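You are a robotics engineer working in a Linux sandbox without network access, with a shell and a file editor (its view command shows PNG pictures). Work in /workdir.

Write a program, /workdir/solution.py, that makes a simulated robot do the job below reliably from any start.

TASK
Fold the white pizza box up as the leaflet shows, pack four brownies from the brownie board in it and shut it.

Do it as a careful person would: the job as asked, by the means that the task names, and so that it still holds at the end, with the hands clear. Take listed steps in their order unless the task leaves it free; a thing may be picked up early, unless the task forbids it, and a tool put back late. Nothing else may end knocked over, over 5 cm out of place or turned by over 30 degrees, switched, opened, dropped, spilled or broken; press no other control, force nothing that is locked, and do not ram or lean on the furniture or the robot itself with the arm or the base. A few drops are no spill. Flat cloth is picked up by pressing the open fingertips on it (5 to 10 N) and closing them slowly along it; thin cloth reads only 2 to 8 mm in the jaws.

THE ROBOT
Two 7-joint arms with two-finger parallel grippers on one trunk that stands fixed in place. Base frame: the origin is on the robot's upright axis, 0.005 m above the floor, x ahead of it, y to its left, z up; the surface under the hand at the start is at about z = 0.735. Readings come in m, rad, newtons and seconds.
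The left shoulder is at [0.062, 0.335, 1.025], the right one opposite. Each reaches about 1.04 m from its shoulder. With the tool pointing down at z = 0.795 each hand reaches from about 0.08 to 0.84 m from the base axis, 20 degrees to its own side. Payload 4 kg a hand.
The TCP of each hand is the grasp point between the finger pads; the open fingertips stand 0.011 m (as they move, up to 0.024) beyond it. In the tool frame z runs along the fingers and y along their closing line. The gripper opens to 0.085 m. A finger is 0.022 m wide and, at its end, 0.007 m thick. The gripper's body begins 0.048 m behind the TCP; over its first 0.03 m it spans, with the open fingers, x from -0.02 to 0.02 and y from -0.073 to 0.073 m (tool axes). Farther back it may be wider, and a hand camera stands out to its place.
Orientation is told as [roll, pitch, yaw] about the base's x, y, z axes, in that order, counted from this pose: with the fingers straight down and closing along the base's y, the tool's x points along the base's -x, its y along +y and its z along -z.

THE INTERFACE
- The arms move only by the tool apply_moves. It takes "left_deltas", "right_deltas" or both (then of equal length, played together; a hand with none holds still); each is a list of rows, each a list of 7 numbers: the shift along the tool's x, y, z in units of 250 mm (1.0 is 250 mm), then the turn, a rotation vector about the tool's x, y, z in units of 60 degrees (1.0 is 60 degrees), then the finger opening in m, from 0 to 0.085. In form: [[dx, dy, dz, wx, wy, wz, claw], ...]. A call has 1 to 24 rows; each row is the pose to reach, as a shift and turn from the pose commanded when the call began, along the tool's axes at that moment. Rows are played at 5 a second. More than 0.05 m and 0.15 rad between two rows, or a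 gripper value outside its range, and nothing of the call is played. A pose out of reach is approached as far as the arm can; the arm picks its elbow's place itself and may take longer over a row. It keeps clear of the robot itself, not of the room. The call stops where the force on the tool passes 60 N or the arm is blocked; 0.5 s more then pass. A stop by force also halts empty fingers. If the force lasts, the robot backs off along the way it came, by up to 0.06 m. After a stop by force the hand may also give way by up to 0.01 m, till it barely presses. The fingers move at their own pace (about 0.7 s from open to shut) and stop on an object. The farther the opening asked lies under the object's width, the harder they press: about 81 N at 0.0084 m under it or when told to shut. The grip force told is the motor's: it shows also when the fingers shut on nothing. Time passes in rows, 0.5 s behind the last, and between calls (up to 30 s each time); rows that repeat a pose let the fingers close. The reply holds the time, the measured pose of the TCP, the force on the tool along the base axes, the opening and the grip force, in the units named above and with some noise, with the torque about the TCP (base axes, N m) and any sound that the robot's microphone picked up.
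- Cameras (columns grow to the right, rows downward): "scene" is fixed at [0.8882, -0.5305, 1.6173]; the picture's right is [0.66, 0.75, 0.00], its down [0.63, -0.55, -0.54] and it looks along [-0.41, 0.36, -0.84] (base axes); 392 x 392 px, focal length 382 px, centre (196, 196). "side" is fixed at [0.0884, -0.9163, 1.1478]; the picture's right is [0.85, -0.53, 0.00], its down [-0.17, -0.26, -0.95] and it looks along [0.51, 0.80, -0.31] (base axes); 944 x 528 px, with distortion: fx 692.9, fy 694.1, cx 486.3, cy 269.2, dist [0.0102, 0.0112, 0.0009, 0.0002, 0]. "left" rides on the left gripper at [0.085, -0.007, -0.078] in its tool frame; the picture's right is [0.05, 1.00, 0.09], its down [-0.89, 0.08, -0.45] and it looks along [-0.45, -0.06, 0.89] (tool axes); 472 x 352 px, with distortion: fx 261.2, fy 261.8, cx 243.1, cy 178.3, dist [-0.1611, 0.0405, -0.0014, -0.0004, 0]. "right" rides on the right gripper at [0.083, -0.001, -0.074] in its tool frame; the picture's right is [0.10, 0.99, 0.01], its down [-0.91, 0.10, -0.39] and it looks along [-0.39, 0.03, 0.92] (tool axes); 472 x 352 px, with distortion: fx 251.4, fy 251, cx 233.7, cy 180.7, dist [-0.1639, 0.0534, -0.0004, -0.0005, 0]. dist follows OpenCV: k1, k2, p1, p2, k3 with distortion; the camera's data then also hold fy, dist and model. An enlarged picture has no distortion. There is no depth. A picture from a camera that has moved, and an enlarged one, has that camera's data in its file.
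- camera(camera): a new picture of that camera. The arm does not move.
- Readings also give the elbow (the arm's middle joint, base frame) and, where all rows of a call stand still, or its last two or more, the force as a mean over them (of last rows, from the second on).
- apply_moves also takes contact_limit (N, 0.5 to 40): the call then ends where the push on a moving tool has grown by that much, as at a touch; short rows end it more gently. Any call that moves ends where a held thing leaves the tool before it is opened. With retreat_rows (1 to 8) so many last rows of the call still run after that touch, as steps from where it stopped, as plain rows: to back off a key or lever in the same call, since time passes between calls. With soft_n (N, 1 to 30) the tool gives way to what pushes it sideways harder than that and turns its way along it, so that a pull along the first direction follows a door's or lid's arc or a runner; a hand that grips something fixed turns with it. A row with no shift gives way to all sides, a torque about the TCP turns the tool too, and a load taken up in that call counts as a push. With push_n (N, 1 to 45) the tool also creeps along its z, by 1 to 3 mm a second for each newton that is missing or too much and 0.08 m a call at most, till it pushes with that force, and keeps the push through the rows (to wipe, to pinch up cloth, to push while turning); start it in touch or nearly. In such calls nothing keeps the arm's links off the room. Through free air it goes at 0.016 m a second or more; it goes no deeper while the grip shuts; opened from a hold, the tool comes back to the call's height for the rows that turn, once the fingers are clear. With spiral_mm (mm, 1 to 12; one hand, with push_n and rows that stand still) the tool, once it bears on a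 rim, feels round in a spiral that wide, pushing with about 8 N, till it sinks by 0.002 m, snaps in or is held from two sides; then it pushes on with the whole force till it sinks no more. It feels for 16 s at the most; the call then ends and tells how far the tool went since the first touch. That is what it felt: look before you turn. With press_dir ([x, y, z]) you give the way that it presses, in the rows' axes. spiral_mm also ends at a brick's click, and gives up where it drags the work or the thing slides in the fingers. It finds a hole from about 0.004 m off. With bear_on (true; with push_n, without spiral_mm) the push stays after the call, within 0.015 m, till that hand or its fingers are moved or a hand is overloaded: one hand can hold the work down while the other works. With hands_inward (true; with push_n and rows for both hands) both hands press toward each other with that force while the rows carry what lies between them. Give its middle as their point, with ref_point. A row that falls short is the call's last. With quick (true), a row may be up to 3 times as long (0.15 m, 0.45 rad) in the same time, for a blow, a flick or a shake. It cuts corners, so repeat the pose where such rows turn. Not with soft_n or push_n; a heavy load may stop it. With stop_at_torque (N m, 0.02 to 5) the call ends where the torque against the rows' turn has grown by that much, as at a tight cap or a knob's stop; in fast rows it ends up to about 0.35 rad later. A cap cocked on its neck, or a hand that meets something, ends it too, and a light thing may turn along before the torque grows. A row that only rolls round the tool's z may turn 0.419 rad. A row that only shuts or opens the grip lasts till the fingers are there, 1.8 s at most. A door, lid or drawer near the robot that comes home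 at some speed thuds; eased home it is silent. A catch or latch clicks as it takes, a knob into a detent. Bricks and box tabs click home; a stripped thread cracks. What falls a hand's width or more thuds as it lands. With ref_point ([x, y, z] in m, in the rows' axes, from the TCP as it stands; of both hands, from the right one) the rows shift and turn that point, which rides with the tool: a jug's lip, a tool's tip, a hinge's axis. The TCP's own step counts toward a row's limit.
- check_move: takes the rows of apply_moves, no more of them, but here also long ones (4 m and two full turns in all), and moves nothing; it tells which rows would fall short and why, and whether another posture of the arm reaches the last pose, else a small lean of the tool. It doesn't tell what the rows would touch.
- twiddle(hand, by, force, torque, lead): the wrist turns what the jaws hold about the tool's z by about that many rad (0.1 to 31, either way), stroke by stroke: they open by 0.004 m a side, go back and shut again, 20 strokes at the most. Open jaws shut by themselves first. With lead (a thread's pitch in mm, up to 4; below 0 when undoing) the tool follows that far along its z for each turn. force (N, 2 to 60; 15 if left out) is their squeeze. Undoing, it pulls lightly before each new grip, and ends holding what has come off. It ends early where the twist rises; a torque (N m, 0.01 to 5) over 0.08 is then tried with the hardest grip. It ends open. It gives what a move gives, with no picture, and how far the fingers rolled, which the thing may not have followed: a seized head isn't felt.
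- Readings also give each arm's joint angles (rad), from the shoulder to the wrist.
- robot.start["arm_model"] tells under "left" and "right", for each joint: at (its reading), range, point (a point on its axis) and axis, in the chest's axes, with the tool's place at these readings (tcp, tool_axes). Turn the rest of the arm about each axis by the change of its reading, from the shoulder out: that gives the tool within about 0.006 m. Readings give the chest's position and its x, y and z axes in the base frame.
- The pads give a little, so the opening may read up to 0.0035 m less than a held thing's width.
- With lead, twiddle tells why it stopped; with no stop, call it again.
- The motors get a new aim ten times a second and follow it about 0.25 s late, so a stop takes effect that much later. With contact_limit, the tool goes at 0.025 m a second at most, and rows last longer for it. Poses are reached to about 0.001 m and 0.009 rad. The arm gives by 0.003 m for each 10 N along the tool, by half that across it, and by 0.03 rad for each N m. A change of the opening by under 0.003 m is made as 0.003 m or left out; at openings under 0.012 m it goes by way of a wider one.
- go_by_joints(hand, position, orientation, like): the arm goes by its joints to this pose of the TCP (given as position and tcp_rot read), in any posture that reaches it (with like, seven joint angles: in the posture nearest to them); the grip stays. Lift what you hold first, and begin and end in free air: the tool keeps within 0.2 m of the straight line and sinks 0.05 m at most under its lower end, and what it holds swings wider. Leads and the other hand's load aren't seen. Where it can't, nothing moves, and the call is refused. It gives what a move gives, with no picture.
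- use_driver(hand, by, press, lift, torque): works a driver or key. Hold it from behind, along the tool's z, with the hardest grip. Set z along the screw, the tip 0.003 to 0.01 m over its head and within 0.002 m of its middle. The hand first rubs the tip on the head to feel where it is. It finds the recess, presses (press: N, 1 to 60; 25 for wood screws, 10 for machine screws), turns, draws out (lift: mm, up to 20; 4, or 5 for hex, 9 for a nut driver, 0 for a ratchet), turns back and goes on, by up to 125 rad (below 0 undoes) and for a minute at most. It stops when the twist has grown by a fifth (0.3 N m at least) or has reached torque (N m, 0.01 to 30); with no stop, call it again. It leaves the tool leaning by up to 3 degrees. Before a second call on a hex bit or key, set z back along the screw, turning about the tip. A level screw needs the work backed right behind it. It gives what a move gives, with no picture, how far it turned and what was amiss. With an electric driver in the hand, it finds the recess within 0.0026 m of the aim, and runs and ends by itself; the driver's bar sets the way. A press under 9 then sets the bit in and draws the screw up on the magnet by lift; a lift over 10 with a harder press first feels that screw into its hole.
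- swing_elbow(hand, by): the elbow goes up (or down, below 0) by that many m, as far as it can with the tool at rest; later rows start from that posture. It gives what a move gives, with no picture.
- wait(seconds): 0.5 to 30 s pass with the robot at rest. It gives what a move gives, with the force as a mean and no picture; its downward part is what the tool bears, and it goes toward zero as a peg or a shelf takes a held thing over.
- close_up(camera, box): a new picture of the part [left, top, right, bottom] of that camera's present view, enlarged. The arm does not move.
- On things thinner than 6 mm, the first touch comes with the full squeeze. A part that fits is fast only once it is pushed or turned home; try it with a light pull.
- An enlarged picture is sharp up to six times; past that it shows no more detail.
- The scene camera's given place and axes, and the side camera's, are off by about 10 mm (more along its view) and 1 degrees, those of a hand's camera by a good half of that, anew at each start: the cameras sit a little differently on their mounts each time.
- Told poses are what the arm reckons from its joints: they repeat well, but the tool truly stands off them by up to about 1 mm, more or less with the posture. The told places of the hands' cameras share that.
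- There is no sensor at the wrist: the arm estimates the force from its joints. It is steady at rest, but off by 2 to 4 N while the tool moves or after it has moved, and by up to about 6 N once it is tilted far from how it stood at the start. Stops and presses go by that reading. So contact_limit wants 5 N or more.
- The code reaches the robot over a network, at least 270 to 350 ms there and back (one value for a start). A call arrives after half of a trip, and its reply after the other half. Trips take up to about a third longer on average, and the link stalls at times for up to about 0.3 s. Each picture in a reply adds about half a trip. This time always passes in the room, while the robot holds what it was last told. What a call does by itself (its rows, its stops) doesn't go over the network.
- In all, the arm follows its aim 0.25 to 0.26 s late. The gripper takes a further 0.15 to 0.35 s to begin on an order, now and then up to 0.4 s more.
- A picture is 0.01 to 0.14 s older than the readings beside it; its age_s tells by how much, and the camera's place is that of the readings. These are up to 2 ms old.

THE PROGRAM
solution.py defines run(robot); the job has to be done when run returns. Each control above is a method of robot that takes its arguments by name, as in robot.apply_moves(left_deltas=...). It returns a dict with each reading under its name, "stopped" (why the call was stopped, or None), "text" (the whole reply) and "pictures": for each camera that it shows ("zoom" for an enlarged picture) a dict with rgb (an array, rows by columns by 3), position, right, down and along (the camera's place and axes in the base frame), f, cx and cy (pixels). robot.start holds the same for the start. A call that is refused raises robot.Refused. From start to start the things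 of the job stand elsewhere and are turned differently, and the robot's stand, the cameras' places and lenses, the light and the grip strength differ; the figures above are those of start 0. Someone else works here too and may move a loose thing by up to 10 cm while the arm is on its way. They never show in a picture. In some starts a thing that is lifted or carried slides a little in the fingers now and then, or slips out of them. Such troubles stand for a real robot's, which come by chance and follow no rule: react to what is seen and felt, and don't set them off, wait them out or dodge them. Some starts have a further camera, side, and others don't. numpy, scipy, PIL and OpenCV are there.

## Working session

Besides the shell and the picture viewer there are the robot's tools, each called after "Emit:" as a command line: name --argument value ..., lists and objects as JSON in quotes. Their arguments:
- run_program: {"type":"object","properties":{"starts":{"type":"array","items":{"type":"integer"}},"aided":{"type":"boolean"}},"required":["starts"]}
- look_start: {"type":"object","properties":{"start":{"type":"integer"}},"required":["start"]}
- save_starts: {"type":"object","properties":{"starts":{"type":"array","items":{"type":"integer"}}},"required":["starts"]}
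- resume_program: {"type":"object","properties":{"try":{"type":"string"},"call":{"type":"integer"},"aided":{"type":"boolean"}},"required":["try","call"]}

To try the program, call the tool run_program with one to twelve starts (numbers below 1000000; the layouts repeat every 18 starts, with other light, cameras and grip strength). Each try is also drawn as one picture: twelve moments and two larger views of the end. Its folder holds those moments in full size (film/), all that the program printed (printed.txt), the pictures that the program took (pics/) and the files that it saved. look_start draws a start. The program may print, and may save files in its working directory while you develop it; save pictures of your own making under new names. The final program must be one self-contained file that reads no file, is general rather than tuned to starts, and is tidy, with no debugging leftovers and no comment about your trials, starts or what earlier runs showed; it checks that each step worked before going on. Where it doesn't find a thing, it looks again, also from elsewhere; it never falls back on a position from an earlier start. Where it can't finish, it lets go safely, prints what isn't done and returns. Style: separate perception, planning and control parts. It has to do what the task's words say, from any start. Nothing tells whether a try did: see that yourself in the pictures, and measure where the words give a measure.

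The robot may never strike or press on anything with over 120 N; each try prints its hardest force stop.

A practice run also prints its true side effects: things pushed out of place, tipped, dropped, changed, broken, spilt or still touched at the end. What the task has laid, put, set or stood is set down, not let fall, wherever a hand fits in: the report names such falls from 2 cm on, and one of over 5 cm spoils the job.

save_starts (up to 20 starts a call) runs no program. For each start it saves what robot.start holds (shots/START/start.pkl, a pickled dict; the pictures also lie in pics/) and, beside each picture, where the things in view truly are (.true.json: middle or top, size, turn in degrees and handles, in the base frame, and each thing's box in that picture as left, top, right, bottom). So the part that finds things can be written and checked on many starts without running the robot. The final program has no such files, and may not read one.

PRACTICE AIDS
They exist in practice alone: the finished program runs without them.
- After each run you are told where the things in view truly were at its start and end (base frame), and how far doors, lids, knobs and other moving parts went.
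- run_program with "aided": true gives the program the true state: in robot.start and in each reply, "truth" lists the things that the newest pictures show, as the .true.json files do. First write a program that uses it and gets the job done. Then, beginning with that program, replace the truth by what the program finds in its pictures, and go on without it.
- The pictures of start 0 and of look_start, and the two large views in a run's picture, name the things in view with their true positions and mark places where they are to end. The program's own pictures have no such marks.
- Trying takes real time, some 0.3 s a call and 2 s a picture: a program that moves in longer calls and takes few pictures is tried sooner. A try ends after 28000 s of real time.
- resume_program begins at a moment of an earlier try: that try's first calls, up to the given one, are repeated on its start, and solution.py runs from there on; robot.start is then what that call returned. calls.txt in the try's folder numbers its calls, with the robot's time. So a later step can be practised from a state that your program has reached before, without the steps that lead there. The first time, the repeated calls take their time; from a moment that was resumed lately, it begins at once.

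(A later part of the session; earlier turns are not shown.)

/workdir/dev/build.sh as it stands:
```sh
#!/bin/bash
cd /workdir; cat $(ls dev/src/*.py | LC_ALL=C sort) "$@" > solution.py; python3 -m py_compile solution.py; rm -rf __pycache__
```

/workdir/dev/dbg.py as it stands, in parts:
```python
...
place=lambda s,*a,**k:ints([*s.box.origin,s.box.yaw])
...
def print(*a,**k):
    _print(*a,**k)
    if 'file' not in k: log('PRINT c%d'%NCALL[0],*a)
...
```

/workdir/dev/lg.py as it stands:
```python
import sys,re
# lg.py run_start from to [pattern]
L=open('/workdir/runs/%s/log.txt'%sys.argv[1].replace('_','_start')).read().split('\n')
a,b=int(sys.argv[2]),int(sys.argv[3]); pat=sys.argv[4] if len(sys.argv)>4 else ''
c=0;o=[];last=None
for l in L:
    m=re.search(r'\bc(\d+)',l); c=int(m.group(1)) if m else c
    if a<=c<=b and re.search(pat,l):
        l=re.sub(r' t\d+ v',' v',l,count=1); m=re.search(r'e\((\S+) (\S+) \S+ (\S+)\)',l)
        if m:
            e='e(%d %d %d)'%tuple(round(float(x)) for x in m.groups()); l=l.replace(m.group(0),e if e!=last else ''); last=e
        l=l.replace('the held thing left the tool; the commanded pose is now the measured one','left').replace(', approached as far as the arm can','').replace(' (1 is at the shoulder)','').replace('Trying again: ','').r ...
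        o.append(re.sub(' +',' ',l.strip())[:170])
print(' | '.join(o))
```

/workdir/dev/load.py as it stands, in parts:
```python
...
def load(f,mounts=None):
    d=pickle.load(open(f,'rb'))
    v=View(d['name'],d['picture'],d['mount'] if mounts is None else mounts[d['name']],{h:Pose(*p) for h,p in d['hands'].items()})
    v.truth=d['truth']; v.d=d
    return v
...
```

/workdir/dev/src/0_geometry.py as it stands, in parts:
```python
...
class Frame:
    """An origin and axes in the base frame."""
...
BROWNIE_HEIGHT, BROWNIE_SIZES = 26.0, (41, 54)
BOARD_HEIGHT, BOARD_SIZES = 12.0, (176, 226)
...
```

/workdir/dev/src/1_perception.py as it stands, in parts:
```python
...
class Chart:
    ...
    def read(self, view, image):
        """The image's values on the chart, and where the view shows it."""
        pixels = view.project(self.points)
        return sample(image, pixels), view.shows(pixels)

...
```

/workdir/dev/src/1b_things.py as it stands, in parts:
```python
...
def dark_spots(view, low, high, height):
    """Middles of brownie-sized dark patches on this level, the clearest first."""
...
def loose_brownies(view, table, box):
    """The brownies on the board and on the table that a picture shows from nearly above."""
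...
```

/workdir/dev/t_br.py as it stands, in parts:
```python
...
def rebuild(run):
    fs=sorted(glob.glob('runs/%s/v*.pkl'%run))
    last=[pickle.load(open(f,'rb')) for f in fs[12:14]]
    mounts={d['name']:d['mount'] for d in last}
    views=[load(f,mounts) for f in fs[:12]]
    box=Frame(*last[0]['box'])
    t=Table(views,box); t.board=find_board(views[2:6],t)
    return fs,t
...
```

View /workdir/runs/169_start113/film.png

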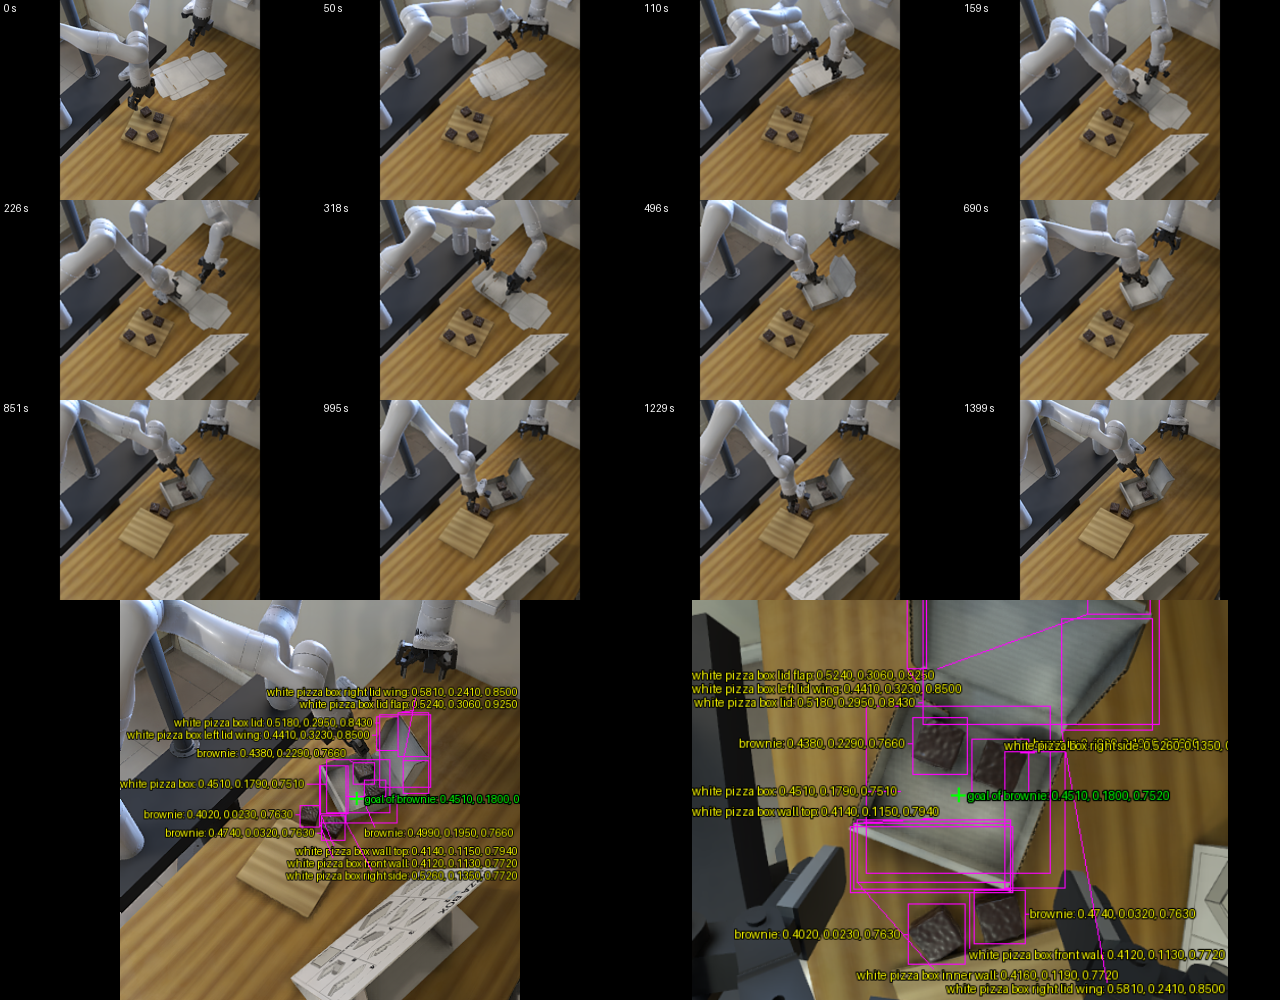

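```bash
cd /workdir; cat > dev/moves.py <<'E'
import pickle,glob,sys,numpy as np
last={}
for f in sorted(glob.glob('/workdir/runs/%s/v*.pkl'%sys.argv[1].replace('_','_start'))):
    d=pickle.load(open(f,'rb'))
    s=[]
    for t in d['truth']:
        if t['name'] in('brownie','brownie board'):
            c=tuple(int(round(x*1000)) for x in t['centre'])+(int(t['yaw']),)
            L=last.setdefault(t['name'],[])
            if not any(np.abs(np.subtract(c,o)).max()<3 for o in L):
                L.append(c); s.append('%s%s'%(t['name'][-5:],c))
    if s: print(f[-8:-4],'t%d'%d['time'],d['who'][:3],*s)
E
python3 dev/moves.py 169_113; python3 dev/lg.py 169_113 0 110; echo; python3 dev/lg.py 169_113 280 400; echo; python3 dev/lg.py 169_117 0 600 'PRINT|front|raise_side|is_shut|!|play r.*(FW|WT)'
```

```text
v000 t20 ['survey', 'g', 'attempt'] ownie(406, -175, 775, -176) ownie(460, -20, 775, -162) ownie(385, -31, 775, -108) ownie(500, -121, 775, -112) board(446, -91, 755, 107)
v018 t142 ['locate', 'g', 'slide_to_station'] ownie(404, -186, 775, 177) ownie(475, -38, 775, -168) ownie(400, -41, 775, -115) ownie(503, -143, 775, -119)
v042 t429 ['locate', 'g', 'slide_to_station'] ownie(403, -189, 775, 174) ownie(482, -45, 775, -171) ownie(406, -43, 775, -117) ownie(504, -150, 775, -122)
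v063 t658 ['look_down_on', 'seek_brownies', 'pack'] board(456, -113, 755, 97)
v066 t680 ['lift', 'g', 'pack_one'] ownie(503, -150, 781, -121)
v073 t719 ['lift', 'g', 'pack_one'] ownie(502, -150, 784, -121)
v074 t740 ['locate', 'g', 'see_tray'] ownie(438, 229, 766, -120) ownie(467, 30, 763, -172)
v081 t773 ['lift', 'g', 'pack_one'] ownie(402, -189, 785, 174)
v082 t790 ['locate', 'g', 'see_tray'] ownie(499, 195, 766, 149) ownie(402, 23, 763, -66)
v168 t1172 ['locate', 'g', 'see_tray'] ownie(474, 32, 763, -174)
c0 slide_to_station ? 'NoneType' object has no attribute 'origin' | c30 v14 locate 0.97 e(0 0 0) | c30 v14 survey 391,291,749,-24 | c30 v14 slide_to_station 391,291,749,-24 | c36 v16 begin 2,2,33 gl0.98 | c44 v16 play l w60.4 g0 e(-8 0 1) RS=78 | c49 v18 locate 1.00 e(-1 0 0) | c49 v18 raise_side [82] | c59 v20 locate 1.00 | c59 v20 slide_to_station 449,211,749,-95 | c65 v22 begin 1,2,36 gl1.00 | c73 v22 play l w60.4 g0 e(5 0 1) LS=80 | c78 v24 locate 1.00 e(-1 0 0) | c78 v24 raise_side [84] | c78 v24 slide_to_station 449,205,749,-94 | c84 v26 begin 2,1,37 gl0.99 | c88 v26 play l w0.0 g49 LFE=77 LS=74 | c92 v26 play l w0.0 g50 LBE=93 LS=66 | c95 v26 play l w0.0 g50 LS=81 | c100 v28 locate 1.00 e(0 0 0) | c100 v28 fold_ears_of [0.8399999737739563,0.6499999761581421] | c100 v28 slide_to_station 449,205,749,-94 | c106 v30 begin -1,-2,38 gl1.00 | c110 v30 play r w0.0 g49 RFE=75 RS=73

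c284 v60 locate 0.99 e(0 1 0) | c284 v60 see_lid 33,73,48,92,90 | c284 v60 slide_to_station 450,179,749,-30 | c287 v62 locate 0.97 e(1 0 0) | c287 v62 slide_to_station 450,179,749,-30 | c294 v65 close_in (0,1,14 y-1 s45.6/48 t0)(1,0,14 y-1 s45.1/48 t0) | c301 v65 take sq3.1 (0,0,14 y0 s48.7/48 t0) | c305 v67 lift 4.5 g1.8(0,1,14 y0 s45.6/48 t0) | PRINT c305 the brownie slips in the fingers. | c308 v67 slide_to_station 450,179,749,-30 | c311 v69 locate 0.97 | c311 v69 slide_to_station 450,179,749,-30 | c318 v72 close_in (1,0,14 y1 s46.0/48 t0)(0,-1,14 y0 s45.1/48 t0) | c325 v72 take sq3.9 (-1,1,14 y0 s48.7/48 t0) | c328 v74 lift 1.5 g1.3(0,0,23 y0 s44.8/48 t0) | c330 v74 grip_force 0.8(-1,-1,15 y0 s44.5/48 t0) | c334 v74 grip_force 0.9(-1,-1,15 y0 s44.5/48 t0) | c336 v74 play r w44.8 g0 | c338 v74 slide_to_station 450,179,749,-30 WT=89 | c341 v76 locate 0.98 | c341 v76 slide_to_station 450,179,749,-30 | c350 v80 close_in (0,0,14 y-4 s46.0/48 t0)(1,-1,14 y0 s44.6/48 t0) | c357 v80 take sq5.3 (1,1,14 y0 s48.2/48 t0) | c360 v82 lift 0.0 g1.1(0,0,24 y0 s42.9/48 t0) | c362 v82 grip_force 1.3(0,-1,16 y0 s42.9/48 t0) | c364 v82 play r w42.9 g0 | c366 v82 slide_to_station 450,179,749,-30 | c369 v84 locate 0.98 | c369 v84 slide_to_station 450,179,749,-30 | c378 v88 close_in (1,0,14 y3 s46.9/48 t0)(1,-1,14 y0 s44.2/48 t0) | ! c380 stopped in row 4 (right hand): the force on the tool changed by as much as was asked; the commanded pose now lies on the row's line,as far along as the tool got | c380 v88 take sq-14.7 (1,1,14 y0 s49.1/48 t0) | PRINT c380 a finger meets something beside the brownie. | c383 v88 slide_to_station 450,179,749,-30 | c386 v90 locate 0.98 | c386 v90 slide_to_station 450,179,749,-30 | c397 v95 close_in (1,-1,14 y3 s44.6/48 t0)(1,-1,14 y-1 s44.6/48 t0) | ! c399 stopped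 in row 4 (right hand): the force on the tool changed by as much as was asked; the commanded pose now lies on the row's line,as far along as the tool got | c399 v95 take sq-14.7 (1,1,14 y0 s49.1/48 t0) | PRINT c399 a finger meets something beside the brownie.

c50 v18 raise_side [4] e(-1 0 0) | PRINT c50 a side wall doesn't stand. | c75 v24 raise_side [82] | c104 v30 raise_side [82] e(0 -1 0) | c161 v40 play r w50.4 g0 e(0 1 0) FW=11 WT=33 | c167 v43 see_front [21.0,16.5] e(1 -2 0) | c167 v43 front_stands [0.04] | c169 v44 see_front [19.5,19.5] | ! c189 stopped in row 3 (right hand): left | c195 v46 play r w9.1 g39 z7 89.8/74.4/106.0 tab(-5.95 2.37) w9.1 F(-3,0) e(-1 -1 -1) FW=89 IW=106 LFE=89 LS=88 RFE=89 RS=88 WT=74 | ! c197 click,click | c199 v46 play r w14.1 g0 z20 89.3/92.3/86.7 tab(-7.27 0.43) w14.1 F(-7,39) e(-2 -1 -1) IW=86 WT=92 | PRINT c330 the brownie slips in the fingers. | PRINT c354 the brownie slips in the fingers. | ! c429 stopped in row 1 (right hand): left | PRINT c465 the brownie slips in the fingers. | c522 v121 is_shut [0.85,0.0] e(1 -1 0) | PRINT c522 the lid isn't shut. | ! c539 stopped in row 4 (left hand): left | c551 v127 is_shut [1.0,0.97] e(0 -1 0) | PRINT c553 The box is folded,packed and shut.
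```

```bash
cd /workdir; ls dev; cat dev/resume.py; cat dev/show.py; sed -n 1,60p dev/src/0_geometry.py
```

```text
build.sh
dbg.py
ed.py
final_168.py
last.sh
lg.py
lib0.py
lib1.py
load.py
mont.py
moves.py
pt.py
pts.py
resume.py
run_a.py
run_b.py
run_x.py
run_y.py
run_z.py
show.py
src
sum.py
surveys.pkl
t1.py
t_bd.py
t_blank.py
t_board.py
t_br.py
t_charts.py
t_col.py
t_ear.py
t_gap.py
t_lid.py
t_plan.py
t_table.py
tables.pkl
takes.py
# usage: resume.py RUN:VIEW:CALL[,RUN:VIEW:CALL] 'statements' [more pairs]   (box = fit of views VIEW-2, VIEW-1)
import sys,base64,zlib,subprocess
__name__='x'
exec(open('/workdir/dev/t_br.py').read())
L=lambda a:np.asarray(a).tolist()
states=[];codes=[]
for specs,code in zip(sys.argv[1::2],sys.argv[2::2]):
  for spec in specs.split(','):
    run,k,call=spec.split(':'); run=run.replace('_','_start'); k=int(k)
    cache='/tmp/st_%s_%d.pkl'%(run,k)
    if os.path.exists(cache): st=pickle.load(open(cache,'rb'))
    else:
        fs,t=rebuild(run)
        vs=[load(f) for f in fs[k-2:k]]
        d=pickle.load(open(fs[k],'rb')) if k<len(fs) else None
        keys=vs[0].d.get('marks')
        allm={**FLAT_PARTS,**TRAY_PARTS}
        box=Frame(*d['box']) if d and not any('slide' in w for w in d['who']) else fit_shape(vs,edges(*[allm[x] for x in keys]),Frame(*vs[0].d['box']),(12,6,3))[0]
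        st=dict(mounts={v.name:L(v.mount) for v in vs},box=(L(box.origin),float(box.yaw)),keys=keys,h=float(t.chart.height),edges=[(L(e.origin),float(e.yaw)) for e in t.edges],
            board=(L(t.board.place.origin),float(t.board.place.yaw),float(t.board.size)),stand=base64.b64encode(zlib.compress(np.packbits(t.to_stand==0).tobytes())).decode())
        pickle.dump(st,open(cache,'wb'))
    st['time']=[float(l.split()[1]) for l in open('runs/%s/calls.txt'%run) if l.split()[0]==call][0]; st['code']=len(codes); st['name']=spec
    states.append(st)
  codes.append('def code%d(j,A):\n'%len(codes)+'\n'.join('    '+l for l in code.split('\n'))+'\n')
open('/tmp/resume_part.py','w').write('''
import base64,zlib
STS=%r
def restored(robot,ST):
    j=JOB[0]=Job(Counted(robot))
    for n,m in ST['mounts'].items(): j.arms.mounts[n][:]=m
    j.box=Frame(*ST['box']); allm={**FLAT_PARTS,**TRAY_PARTS}; j.marks={k:allm[k] for k in ST['keys']}
    if 'lid' not in j.marks: j.headroom['left']=225
    t=j.table=Table.__new__(Table); t.chart=Chart((100, -700), (1100, 800),ST['h'],5.0); t.edges=[Frame(*e) for e in ST['edges']]
    t.board=Block(Frame(*ST['board'][:2]),ST['board'][2]); sh=t.chart.points.shape[:2]
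    m=np.unpackbits(np.frombuffer(zlib.decompress(base64.b64decode(ST['stand'])),np.uint8))[:sh[0]*sh[1]].reshape(sh)
    t.to_stand=5*ndimage.distance_transform_edt(m==0)
    return j
%s
def run(robot):
    ST=min(STS,key=lambda s:abs(s['time']-robot.start['time']))
    j=restored(robot,ST); log(ST['name'])
    try: globals()['code%%d'%%ST['code']](j,j.arms)
    except Exception as e:
        print('FAILED',e); log(traceback.format_exc()[-600:])
    log('END',' '.join('%%s=%%d'%%kv for kv in sorted(SEEN.items())))
'''%(states,''.join(codes)))
subprocess.run(['dev/build.sh','dev/dbg.py','/tmp/resume_part.py'])
print([(s['name'],s['time']) for s in states])
exec(open('/workdir/dev/load.py').read())
# usage: show.py cols scale run:idx,idx ...
ims=[]
for a in sys.argv[3:]:
    r,ks=a.split(':')
    for k in ks.split(','):
        fs=sorted(glob.glob('runs/%s/v*.pkl'%r.replace('_','_start'))); d=pickle.load(open(fs[int(k)],'rb')); im=np.array(d['picture']['rgb'],np.uint8)
        im=cv2.resize(im,None,fx=float(sys.argv[2]),fy=float(sys.argv[2]),interpolation=cv2.INTER_CUBIC)
        cv2.putText(im,r+':'+k,(3,12),0,0.4,(0,255,0)); ims.append(im)
grid(ims,int(sys.argv[1]))
"""Fold the pizza box as the leaflet shows, pack four brownies in it and shut it.

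Lengths are in mm and angles in degrees. The box's frame lies on the table under the
middle of its floor, with y toward the lid, x toward the right side wall and z up.
"""
import contextlib
import copy
import itertools
import re
from collections import namedtuple
from functools import partial

import cv2
import numpy as np
from scipy import ndimage
from scipy.optimize import least_squares
from scipy.spatial.distance import cdist
from scipy.spatial.transform import Rotation

# ------------------------------------------------------------------------- geometry

HANDS = ("left", "right")
OTHER = {"left": "right", "right": "left"}
BOTH = (-1, 1)
TOOL_DOWN = np.diag([-1.0, 1.0, -1.0])
UP = np.array([0.0, 0.0, 1.0])


def cosd(angle):
    return np.cos(np.radians(angle))


def sind(angle):
    return np.sin(np.radians(angle))


def wrap(angle, period=360):
    return (angle + period / 2) % period - period / 2


def heading(vector):
    return np.degrees(np.arctan2(vector[..., 1], vector[..., 0]))


def turn(axis, angle):
    """Matrix of a turn about the axis "x", "y" or "z"."""
    i, j = {"x": (1, 2), "y": (2, 0), "z": (0, 1)}[axis]
    matrix = np.eye(3)
    matrix[i, i] = matrix[j, j] = cosd(angle)
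    matrix[j, i] = sind(angle)
    matrix[i, j] = -matrix[j, i]
    return matrix


def tip_reach(opening):
    """How far the fingertips stand beyond the TCP at this opening."""
    return np.sqrt(57.15 ** 2 - (opening / 2 - 4.9) ** 2) - 32.5


class Pose(namedtuple("Pose", "tcp axes opening")):
```

```bash
cd /workdir; cat dev/src/1_perception.py | sed -n 1,215p
```

```text
# ----------------------------------------------------------------------- perception

Edges = namedtuple("Edges", "points normals")


def edges(*parts, pitch=5.0):
    """Points along lines given as (corners, height, sides), with normals that point off the card."""
    points, normals = [], []
    for corners, height, sides in parts:
        for a, b in zip(np.array(corners[:-1], float), np.array(corners[1:], float)):
            length = np.linalg.norm(b - a)
            way = (b - a) / length
            for along, side in itertools.product(np.arange(3, length - 2.5, pitch), sides):
                x, y = a + along * way
                points.append((side * x, y, height))
                normals.append((side * way[1], -way[0], 0))
    return Edges(np.array(points), np.array(normals))


FLAT_PARTS = {"front": (FRONT_CUT, CARD, BOTH), "lid": (LID_CUT, CARD, BOTH),
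              -1: (SIDE_CUT, CARD, [-1]), 1: (SIDE_CUT, CARD, [1])}
FLAT_BLANK = edges(*FLAT_PARTS.values())
TRAY_PARTS = {"front rim": ([(0, -78.6), (80, -78.6)], RIM, BOTH), "side rims": ([(86, -68), (86, 68)], RIM, BOTH),
              "foot": ([(0, -77.5), (87.5, -77.5), (87.5, 68)], 0, BOTH)}
FRONT_RIM = edges(TRAY_PARTS["front rim"])
BACK_RIM = edges(([(80, 79), (0, 79)], RIM, BOTH))


def sample(image, pixels):
    """Values of a one-channel image between its pixels."""
    return ndimage.map_coordinates(image, [pixels[..., 1], pixels[..., 0]], order=1, mode="nearest")


class View:
    """A picture with its camera. `mount` corrects the camera's told place: a shift and a turn."""

    def __init__(self, name, picture, mount, hands):
        self.name, self.mount = name, mount
        self.rgb = np.asarray(picture["rgb"], np.float32)
        self.origin = np.array(picture["position"]) * 1000
        self.axes = np.column_stack([picture[key] for key in ("right", "down", "along")])
        self.focal = np.array([picture["f"], picture.get("fy", picture["f"])])
        self.centre = np.array([picture["cx"], picture["cy"]]) - 0.5
        self.dist = np.array(picture.get("dist", np.zeros(5)), float)
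        smooth = cv2.GaussianBlur(self.rgb, (0, 0), 0.7)
        self.blue = smooth[..., 2]
        self.grey = smooth.mean(axis=2)
        self.warmth = np.log((smooth[..., 0] + 6) / (self.blue + 6))
        self.clear = self.unhidden(hands)

    @property
    def eye(self):
        return self.origin + self.axes @ self.mount[:3]

    def camera_axes(self, mount):
        return self.axes @ Rotation.from_rotvec(np.radians(mount[3:])).as_matrix()

    def project(self, points, mount=None):
        """Pixels of points in the base frame; far off the picture for those it can't show."""
        mount = self.mount if mount is None else mount
        seen = (points - self.origin - self.axes @ mount[:3]) @ self.camera_axes(mount)
        depth = np.maximum(seen[..., 2], 1.0)
        x, y = seen[..., 0] / depth, seen[..., 1] / depth
        k1, k2, p1, p2, k3 = self.dist
        r2 = np.minimum(x * x + y * y, 2.4)
        radial = 1 + r2 * (k1 + r2 * (k2 + r2 * k3))
        skew = 2 * np.clip(p1 * y + p2 * x, -0.01, 0.01)
        bent = np.stack([x * (radial + skew) + p2 * r2, y * (radial + skew) + p1 * r2], axis=-1)
        return bent * self.focal + self.centre

    def rays(self, pixels):
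        """Unit vectors in the base frame through these pixels."""
        bent = (np.asarray(pixels, float).reshape(-1, 1, 2) - self.centre) / self.focal
        flat = cv2.undistortPoints(bent, np.eye(3), self.dist).reshape(-1, 2)
        rays = np.column_stack([flat, np.ones(len(flat))]) @ self.camera_axes(self.mount).T
        return rays / np.linalg.norm(rays, axis=1, keepdims=True)

    def unhidden(self, hands, step=4):
        """Mask of the pixels that no hand covers."""
        rows, columns = self.grey.shape
        grid = np.stack(np.meshgrid(np.arange(step / 2, columns, step), np.arange(step / 2, rows, step)), axis=-1)
        rays = self.rays(grid)
        clear = np.ones(len(rays), bool)
        for hand, pose in hands.items():
            middles, radii = pose.spheres(body=hand != self.name)
            offsets = middles - self.eye
            along = rays @ offsets.T
            clear &= ~((along > 0) & ((offsets ** 2).sum(axis=1) - along ** 2 < radii ** 2)).any(axis=1)
        coarse = clear.reshape(grid.shape[:2]).astype(np.float32)
        return cv2.resize(coarse, (columns, rows), interpolation=cv2.INTER_NEAREST)

    def shows(self, pixels):
        rows, columns = self.grey.shape
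        within = (pixels >= 1).all(axis=-1) & (pixels < (columns - 2, rows - 2)).all(axis=-1)
        return within & (sample(self.clear, pixels) > 0.5)


class Chart:
    """A level grid of cells, on which pictures are laid out as seen from straight above."""

    def __init__(self, low, high, height, cell):
        self.low, self.height, self.cell = np.array(low[:2], float), height, cell
        x, y = np.meshgrid(np.arange(low[0], high[0], cell), np.arange(low[1], high[1], cell))
        self.points = np.stack([x, y, np.full(x.shape, float(height))], axis=-1)

    def cells(self, points):
        return (points[..., :2] - self.low) / self.cell

    def read(self, view, image):
        """The image's values on the chart, and where the view shows it."""
        pixels = view.project(self.points)
        return sample(image, pixels), view.shows(pixels)

    def paleness(self, view):
        """From -1 on wood to 1 on things as colourless as the card; 0 where nothing is seen."""
        warmth, shown = self.read(view, view.warmth)
        if shown.sum() < 100:
            return np.zeros(shown.shape, np.float32)
        pale, wood = np.percentile(warmth[shown], (8, 85))
        step = np.clip((wood - pale) / 2, 0.08, 0.25)
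        return (np.clip((pale + step - warmth) / (0.5 * step), -1, 1) * shown).astype(np.float32)


def search_shape(views, shape, low, high, table, yaws, cell=4.0, gap=7.0):
    """Rough place of card with these edges, its origin within low..high, and how well it matches."""
    reach = int(np.ceil((np.linalg.norm(shape.points[:, :2], axis=1).max() + gap) / cell)) + 1
    levels = []
    for level in np.unique(shape.points[:, 2]):
        chart = Chart(np.array(low) - reach * cell, np.array(high) + reach * cell, table + level, cell)
        pale = np.clip(sum(chart.paleness(view) for view in views), -1, 1)
        levels.append((shape.points[:, 2] == level, cv2.GaussianBlur(pale, (0, 0), 0.8)))
    best = (-np.inf, None)
    for yaw in yaws:
        score = 0
        for chosen, pale in levels:
            stencil = np.zeros((2 * reach + 1, 2 * reach + 1), np.float32)
            for side in (1, -1):
                spots = (shape.points[chosen] - side * gap * shape.normals[chosen]) @ turn("z", yaw).T
                column, row = (np.round(spots[:, :2] / cell).astype(int) + reach).T
                np.add.at(stencil, (row, column), side / (2 * len(shape.points)))
            score = score + cv2.matchTemplate(pale, stencil, cv2.TM_CCORR)
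        row, column = np.unravel_index(score.argmax(), score.shape)
        if score[row, column] > best[0]:
            best = (score[row, column], Frame((low[0] + column * cell, low[1] + row * cell, table), yaw))
    return best[1], best[0]


Sighting = namedtuple("Sighting", "view points pixels normals scale lengthwise found")


def sight_edges(view, shape, place, leeway):
    """Where the picture shows the card ending, within `leeway` of each expected edge point."""
    pixels = view.project(place.at(shape.points))
    tangents = view.project(place.at(shape.points + np.cross(UP, shape.normals))) - pixels
    normals = tangents[:, ::-1] * (1, -1) / (np.linalg.norm(tangents, axis=1, keepdims=True) + 1e-9)
    scale = ((view.project(place.at(shape.points + shape.normals)) - pixels) * normals).sum(axis=1)
    normals, scale = normals * np.sign(scale)[:, None], np.abs(scale)
    span = np.clip(leeway * scale, 2, 30)
    ends = (span + 3)[:, None] * normals
    heights, outside = shape.points[:, 2], ((place.local(view.eye) - shape.points) * shape.normals).sum(axis=1)
    against_table = (heights == CARD) | ((heights > CARD) == (outside < 10))
    usable = against_table & view.shows(pixels - ends) & view.shows(pixels + ends) & (scale > 0.15)
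    points, pixels, normals, scale, span = (v[usable] for v in (shape.points, pixels, normals, scale, span))

    steps = np.arange(-36, 36.1, 0.5)
    lines = pixels[:, None] + steps[None, :, None] * normals[:, None]
    beside = normals[:, None, ::-1] * (1, -1)
    blue, warmth = (np.mean([sample(image, lines + k * beside) for k in (-1.5, 0, 1.5)], axis=0)
                    for image in (view.blue, view.warmth))
    drop = np.roll(blue, 1, axis=1) - np.roll(blue, -1, axis=1)
    warming = np.roll(warmth, -7, axis=1) - np.roll(warmth, 5, axis=1)
    merit = drop * np.clip(warming / 0.15, 0, 1) * (np.abs(steps) <= span[:, None])
    merit *= (drop >= np.roll(drop, 1, axis=1)) & (drop > np.roll(drop, -1, axis=1))
    line, best = np.arange(len(points)), merit.argmax(axis=1)
    before, peak, after = (drop[line, best + k] for k in (-1, 0, 1))
    offset = steps[best] + 0.25 * (after - before) / np.maximum(2 * peak - before - after, 1e-6)
    found = merit[line, best] > 0.04 * blue[line, best]
    return Sighting(view, points[found], (pixels + offset[:, None] * normals)[found], normals[found],
                    scale[found], np.abs(shape.normals[usable, 0]) > 0.7, found)


def splayed(points, by):
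    """The side rims lean in or out a little, and a shut lid ends short of them."""
    x, y, z = points.T
    return np.column_stack([x + by * x / SIDE_X * (z > CARD), y, z])


def misfit(sighting, place, splay, mount=None):
    """Distances in pixels between the sighted edges and those of card at this place."""
    expected = sighting.view.project(place.at(splayed(sighting.points, splay)), mount)
    return ((sighting.pixels - expected) * sighting.normals).sum(axis=1)


def tolerance(sighting):
    """In pixels; a rim may show by either face of the card."""
    return np.maximum(1.2, np.where(sighting.points[:, 2] > CARD, CARD, 2) * sighting.scale)


MOUNT_DOUBT = np.array([6, 6, 9, 0.7, 0.7, 0.7])


def fit_shape(views, shape, place, leeways=(8, 4, 2.5), table_doubt=0.01, calibrate=False):
    """Exact place of card with these edges, and the share of them, lengthwise and across, that agree.

    The table's height may give by about `table_doubt`. With `calibrate`, the cameras'
    mounts are fitted too and are corrected in place.
    """
    mounts = {view.name: view.mount for view in views} if calibrate else {}
    table, splay = place.origin[2], 0.0

    def unpack(values):
        return Frame(values[:3], values[3]), values[4], dict(zip(mounts, values[5:].reshape(-1, 6)))

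    def errors(values):
```

```bash
cd /workdir; cat dev/t_br.py dev/load.py dev/t_bd.py; grep -n "BOARD_\|BROWNIE_" dev/src/0_geometry.py; ls -d runs/*/ | wc -l; ls runs/*/v000.pkl | wc -l
```

```text
exec(open('/workdir/dev/load.py').read())
def rebuild(run):
    fs=sorted(glob.glob('runs/%s/v*.pkl'%run))
    last=[pickle.load(open(f,'rb')) for f in fs[12:14]]
    mounts={d['name']:d['mount'] for d in last}
    views=[load(f,mounts) for f in fs[:12]]
    box=Frame(*last[0]['box'])
    t=Table(views,box); t.board=find_board(views[2:6],t)
    return fs,t
if __name__=='__main__':
  for run in ['050_start0','050_start1','050_start10']:
    fs,t=rebuild(run)
    for f in fs[34:46]:
        v=load(f); box=Frame(*v.d['box'])
        print(run,f[-8:],v.name,v.d['who'][:4],'clear %.2f'%v.clear.mean())
        if v.name=='right' and 'sort_brownies' in v.d['who']:
            top = t.chart.height + BOARD_HEIGHT / 2 + BROWNIE_HEIGHT
            sp=dark_spots(v, v.eye - 230, v.eye + 230, top)
            print('   spots',box.local(sp)[:,:2].tolist())
            for b in find_brownies(v,t,box): print('   ',box.local(b.place.origin),b.size,darkness(v,b.place))
import pickle,glob,json,time,sys,os
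exec(''.join(open(f).read() for f in sorted(glob.glob('/workdir/dev/src/*.py'))))
np.set_printoptions(suppress=True,precision=1,linewidth=200)
def load(f,mounts=None):
    d=pickle.load(open(f,'rb'))
    v=View(d['name'],d['picture'],d['mount'] if mounts is None else mounts[d['name']],{h:Pose(*p) for h,p in d['hands'].items()})
    v.truth=d['truth']; v.d=d
    return v
def grid(ims,cols,out='/workdir/pics/m.png'):
    H=max(i.shape[0] for i in ims);W=max(i.shape[1] for i in ims)
    M=np.zeros((H*((len(ims)+cols-1)//cols),W*cols,3),np.uint8)
    for k,i in enumerate(ims):
        i=np.clip(i,0,255).astype(np.uint8); i=i if i.ndim==3 else i[...,None]
        M[k//cols*H:k//cols*H+i.shape[0],k%cols*W:k%cols*W+i.shape[1]]=i
    cv2.imwrite(out,M[...,::-1])
def tables():
    out={}
    for s,(d,o,yaw) in pickle.load(open('/workdir/dev/tables.pkl','rb')).items():
        t=Table.__new__(Table); t.__dict__.update(d); t.chart=Chart.__new__(Chart); t.chart.__dict__.update(d['chart'])
        t.edges=[Frame(*e) for e in d['edges']]; t.board=Block(Frame(*d['board'][:2]),d['board'][2]); out[s]=(t,Frame(o,yaw))
    return out
__name__='x'
exec(open('/workdir/dev/t_br.py').read())
for run in sys.argv[1:]:
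  for path in sorted(glob.glob('runs/'+run.replace('_','_start'))):
    run=path[5:]
    try: fs,t=rebuild(run)
    except Exception as e: print(run,'EXC',e); continue
    tr=[x for f in fs[:12] for x in pickle.load(open(f,'rb'))['truth'] if x['name']=='brownie board'][0]
    print(run,t.board.place.local(np.array(tr['centre'])*1000),'yaw %.0f'%wrap(tr['yaw']-t.board.place.yaw,90),'size %.0f/%.0f'%(t.board.size,tr['size'][0]*1000),tr['size'][2],flush=True)
177:BROWNIE_HEIGHT, BROWNIE_SIZES = 26.0, (41, 54)
178:BOARD_HEIGHT, BOARD_SIZES = 12.0, (176, 226)
291
183
```

```bash
cd /workdir; time python3 dev/t_bd.py '169_*' '152_*'; python3 dev/show.py 3 1 169_113:3,5,63,71,79,86
```

```text
169_start113 [1.7 1.7 6.1] yaw 0 size 209/213 0.012
169_start117 [ 0.4 -0.9  6.8] yaw 0 size 190/192 0.012
152_start100 [6.5 4.2 7. ] yaw 0 size 223/212 0.013
152_start101 [ 0.9 -0.6  5.6] yaw 1 size 209/211 0.012
152_start102 [-0.5 -0.4  6.2] yaw 0 size 209/213 0.012
152_start103 [ 0.8 -1.3  6.7] yaw 0 size 186/186 0.012
152_start104 [ 1.  -0.8  6. ] yaw -1 size 190/192 0.012
152_start105 [0.2 1.2 6.1] yaw 0 size 199/201 0.012
152_start86 [ 0.  -1.1  6.3] yaw 0 size 190/192 0.012
152_start92 [-0.6  0.5  7.3] yaw 0 size 205/205 0.013
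152_start96 [-0.4 -0.4  5.8] yaw -1 size 194/195 0.011
152_start97 [ 0.4 -0.8  6.8] yaw 1 size 201/203 0.012
152_start98 [-1.  -0.5  6. ] yaw 0 size 213/215 0.012
152_start99 [ 0.2 -0.3  6.6] yaw 0 size 192/192 0.012
real	0m6.966s
user	0m6.604s
sys	0m0.256s
```

View /workdir/pics/m.png

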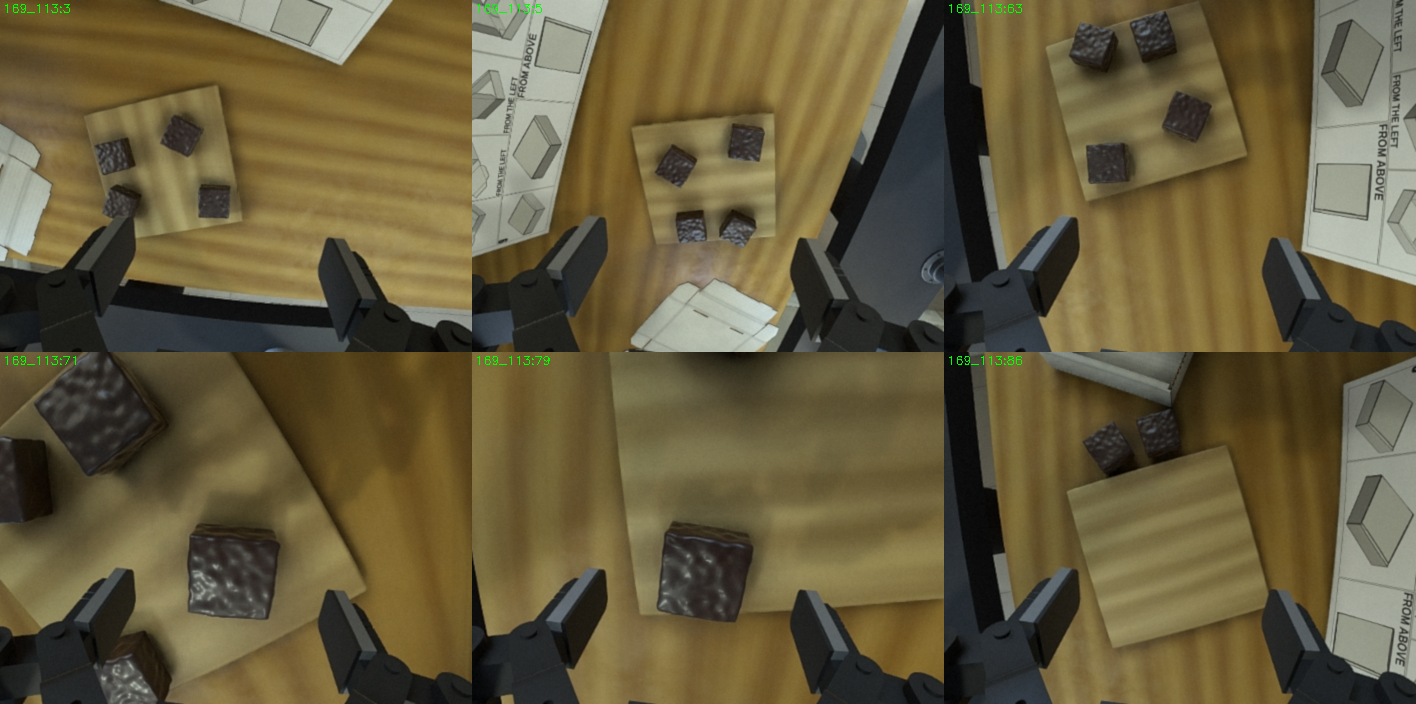

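```bash
cd /workdir; cat dev/src/2a_planning.py; cat > /tmp/a.py <<'E'
__name__='x'
exec(open('/workdir/dev/t_br.py').read())
fs,t=rebuild('169_start113')
for k in range(62,88):
    v=load(fs[k])
    if 'seek_brownies' in v.d['who']:
        box=Frame(*v.d['box'])
        print(k,v.eye,[ (b.place.origin.round().tolist(),round(b.size)) for b in loose_brownies(v,t,box)])
        level=t.chart.height
        print('    ',dark_spots(v, v.eye - 130, v.eye + 130, level + BOARD_HEIGHT / 2 + BROWNIE_HEIGHT).tolist())
E
python3 /tmp/a.py; sed -n '326,338p' runs/169_start113/calls.txt | cut -c1-200
```

```text
# ------------------------------------------------------------------------- planning

Stroke = namedtuple("Stroke", "poses step dwell", defaults=(40, 0))
SHOULDER = {"left": np.array([60.0, 335.0, 1025.0]), "right": np.array([60.0, -335.0, 1025.0])}
UPPER_ARM, FOREARM, WRIST = 421.0, 314.0, 310.0


def divided(start, poses, step, most_turn=0.14):
    """The way through the poses, cut into rows."""
    rows = []
    for pose in poses:
        rotation = Rotation.from_matrix(start.axes.T @ pose.axes).as_rotvec()
        shift = pose.tcp - start.tcp
        count = int(np.ceil(max(np.linalg.norm(shift) / step, np.linalg.norm(rotation) / most_turn, 0.5) - 1e-6))
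        rows += [Pose(start.tcp + shift * k / count,
                      start.axes @ Rotation.from_rotvec(rotation * k / count).as_matrix(), pose.opening)
                 for k in range(1, count)] + [pose]
        start = pose
    return rows


def lean_and_roll(hand, pose):
    """The hand's lean as a rotation vector, and its camera's heading, counted round from the arm's."""
    axis = np.cross(UP, -pose.axes[:, 2])
    lean = axis / max(np.linalg.norm(axis), 1e-9) * np.arccos(np.clip(-pose.axes[2, 2], -1, 1))
    camera = heading(Rotation.from_rotvec(-lean).apply(pose.axes[:, 0]))
    arm = heading(pose.tcp - WRIST * pose.axes[:, 2] - SHOULDER[hand])
    return lean, arm + wrap(camera - arm)


def free_way(hand, start, goal):
    """Poses on the straight line to the goal, on which the camera never faces its shoulder."""
    (lean0, roll0), (lean1, roll1) = lean_and_roll(hand, start), lean_and_roll(hand, goal)
    count = int(abs(roll1 - roll0) // 60) + 1
    return [Pose(start.tcp + (goal.tcp - start.tcp) * t,
                 Rotation.from_rotvec(lean0 + (lean1 - lean0) * t).as_matrix()
                 @ turn("z", roll0 + (roll1 - roll0) * t + 180) @ TOOL_DOWN, goal.opening)
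            for t in np.arange(1, count) / count] + [goal]


def elbows(hand, wrists):
    """Where the elbow stands for these wrist places, if it is as high as it can be."""
    line = wrists - SHOULDER[hand]
    length = np.linalg.norm(line, axis=-1, keepdims=True)
    way = line / length
    along = np.clip((length ** 2 + UPPER_ARM ** 2 - FOREARM ** 2) / (2 * length), -UPPER_ARM, UPPER_ARM)
    across = UP - way * way[..., 2:]
    across /= np.linalg.norm(across, axis=-1, keepdims=True)
    return SHOULDER[hand] + along * way + np.sqrt(UPPER_ARM ** 2 - along ** 2) * across


def reach_margin(hand, poses, shifts=np.zeros(3)):
    """How much reach is left at the worst of the poses, for each shift of them; a degree counts 2 mm."""
    fingers, camera = (np.array([pose.axes[:, k] for pose in poses]) for k in (2, 0))
    wrists = np.array([pose.tcp for pose in poses]) - WRIST * fingers + np.asarray(shifts)[..., None, :]
    length = np.linalg.norm(wrists - SHOULDER[hand], axis=-1)
    forearm = wrists - elbows(hand, wrists)
    forearm /= np.linalg.norm(forearm, axis=-1, keepdims=True)
    bend = np.degrees(np.arccos(np.clip((forearm * fingers).sum(axis=-1), -1, 1)))
    roll = np.degrees(np.arctan2((forearm * np.cross(fingers, camera)).sum(axis=-1), (forearm * camera).sum(axis=-1)))
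    roll_left = 172 - np.abs(roll) + 3 * np.maximum(25 - bend, 0)
    return np.min([733 - length, length - 250, 3 * (116 - bend), 2 * roll_left], axis=(0, -1))


def arm_give(hand, pose):
    """How the arm yields to a force, in mm for each newton: pushed up, it also swings outward."""
    line = pose.tips - SHOULDER[hand]
    reach, axes = np.linalg.norm(line[:2]), turn("z", heading(line))
    swing = np.clip((reach - 190) / 1200, 0.06, 0.27)
    return axes @ np.array([[0.6, 0, swing], [0, 0.6, 0], [swing, 0, 0.14 + reach / 1170]]) @ axes.T


def arm_spheres(hand, pose):
    wrist = pose.tcp - WRIST * pose.axes[:, 2]
    elbow = elbows(hand, wrist)
    links = np.vstack([np.linspace(SHOULDER[hand], elbow, 8), np.linspace(elbow, wrist, 7)])
    middles, radii = pose.spheres()
    return np.vstack([middles, links]), np.concatenate([radii, np.full(len(links), 52)])


def arm_gaps(hand, poses, other_poses):
    """The room between one arm in all these poses and the other arm in each of its own."""
    middles, radii = (np.concatenate(part) for part in zip(*(arm_spheres(hand, pose) for pose in poses)))
    others = [arm_spheres(OTHER[hand], pose) for pose in other_poses]
    return [(cdist(middles, other) - radii[:, None] - other_radii).min() + 30 for other, other_radii in others]


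def poses_of(strokes):
    return [pose for stroke in strokes for pose in stroke.poses]


def survey_poses(hand, shift):
    side, y = (1, 300) if hand == "left" else (-1, -200)
    room = Frame(shift)
    return [room.hand(560, y, 1150, 0, 85, 45, 180), room.hand(480, y, 1060, 0, 85, 10, 180),
            room.hand(460, y, 1060, side * 85, 85)]


def rest_pose(hand):
    return Frame().hand(480, 400 if hand == "left" else -250, 1020, -60 if hand == "left" else 60, 85)


def lookout_poses(spot, height):
    """Both hands over a spot, their cameras facing each other."""
    middle = Frame((np.clip(spot[0], 420, 640), np.clip(spot[1], 40, 250), spot[2]), -90)
    return {hand: middle.hand(side * 125, 0, height, outward(-side), 85, 15, outward(side))
            for hand, side in zip(HANDS, BOTH)}


def overhead_pose(spot):
    """The right hand's camera looks straight down on this spot."""
    return Frame(spot, -15).hand(0, -40, 235, 90, 85, 22, -90)


def search_spots(board, box):
    """The board, then the way from it to the box and the ground on both sides, as far as the arm gets."""
    way = np.linspace(board, box, 4)
    beside = [spot + (shift, 0, 0) for spot in way[::2] for shift in (120, -120)] + [board - (0, 120, 0)]
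    return [board] + [spot for spot in [*way[1:], *beside] if reach_margin("right", [overhead_pose(spot)]) > 0]


def hover_pose(hand, spot, height, swing=0.0, lean=0.0):
    """Over a spot or as near as the arm gets at ease, the camera swung out of the arm's line."""
    line = (spot - SHOULDER[hand]) * (1, 1, 0)
    length = np.linalg.norm(line)
    x, y, _ = SHOULDER[hand] + line * np.clip(length, 400 + 330 * sind(lean), 620 + 330 * sind(lean)) / length
    return Frame((x, y, spot[2]), heading(line) + swing).hand(0, 0, height, 0, 85, lean, 180)

63 [ 481.6 -215.2 1102.6] [([503.0, -151.0, 761.0], 46), ([408.0, -57.0, 761.0], 53), ([403.0, -188.0, 761.0], 46), ([481.0, -45.0, 761.0], 46)]
     [[508.5989929196021, -150.23200347847404, 780.8606075764815], [416.5989929196021, -70.23200347847404, 780.8606075764815], [410.5989929196021, -186.23200347847404, 780.8606075764815], [486.5989929196021, -66.23200347847404, 780.8606075764815], [654.5989929196021, -158.23200347847404, 780.8606075764815]]
70 [ 482.1 -215.5 1102.9] [([502.0, -150.0, 761.0], 46), ([403.0, -188.0, 761.0], 45), ([412.0, -59.0, 761.0], 53), ([481.0, -44.0, 761.0], 45)]
     [[507.0740664759803, -150.49242269687056, 780.8606075764815], [411.0740664759803, -186.49242269687056, 780.8606075764815], [417.0740664759803, -70.49242269687056, 780.8606075764815], [485.0740664759803, -66.49242269687056, 780.8606075764815], [655.0740664759803, -156.49242269687056, 780.8606075764815]]
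77 [ 482.4 -215.  1102.4] [([403.0, -189.0, 761.0], 46), ([413.0, -59.0, 761.0], 53)]
     [[411.43790407454253, -185.96957240126824, 780.8606075764815], [415.43790407454253, -67.96957240126824, 780.8606075764815], [655.4379040745425, -155.96957240126824, 780.8606075764815]]
78 [ 470.4  -88.  1102.6] [([407.0, -44.0, 761.0], 46), ([403.0, -188.0, 761.0], 45), ([470.0, 21.0, 761.0], 51)]
     [[411.4309809679071, -52.953189180643506, 780.8606075764815], [413.4309809679071, -174.9531891806435, 780.8606075764815], [477.4309809679071, 7.0468108193564944, 780.8606075764815], [429.4309809679071, 85.0468108193565, 780.8606075764815]]
85 [ 481.8 -216.4 1103.1] []
     [[654.7529526235285, -159.35583795280013, 780.8606075764815]]
86 [ 470.   -87.6 1103.5] [([401.0, 23.0, 749.0], 47), ([468.0, 18.0, 761.0], 46)]
     [[402.95385884405573, 5.366122185055133, 780.8606075764815], [428.95385884405573, 85.36612218505513, 780.8606075764815], [510.95385884405573, 85.36612218505513, 780.8606075764815], [468.95385884405573, 7.366122185055133, 780.8606075764815]]
326 713.8 s camera
327 719.2 s apply_moves
328 719.5 s camera
329 725.3 s apply_moves
330 726.8 s apply_moves
331 728.1 s wait
332 729.4 s wait
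333 730.7 s wait
334 732.0 s wait
335 733.5 s apply_moves
336 734.9 s apply_moves
337 736.7 s apply_moves
338 739.0 s apply_moves
```

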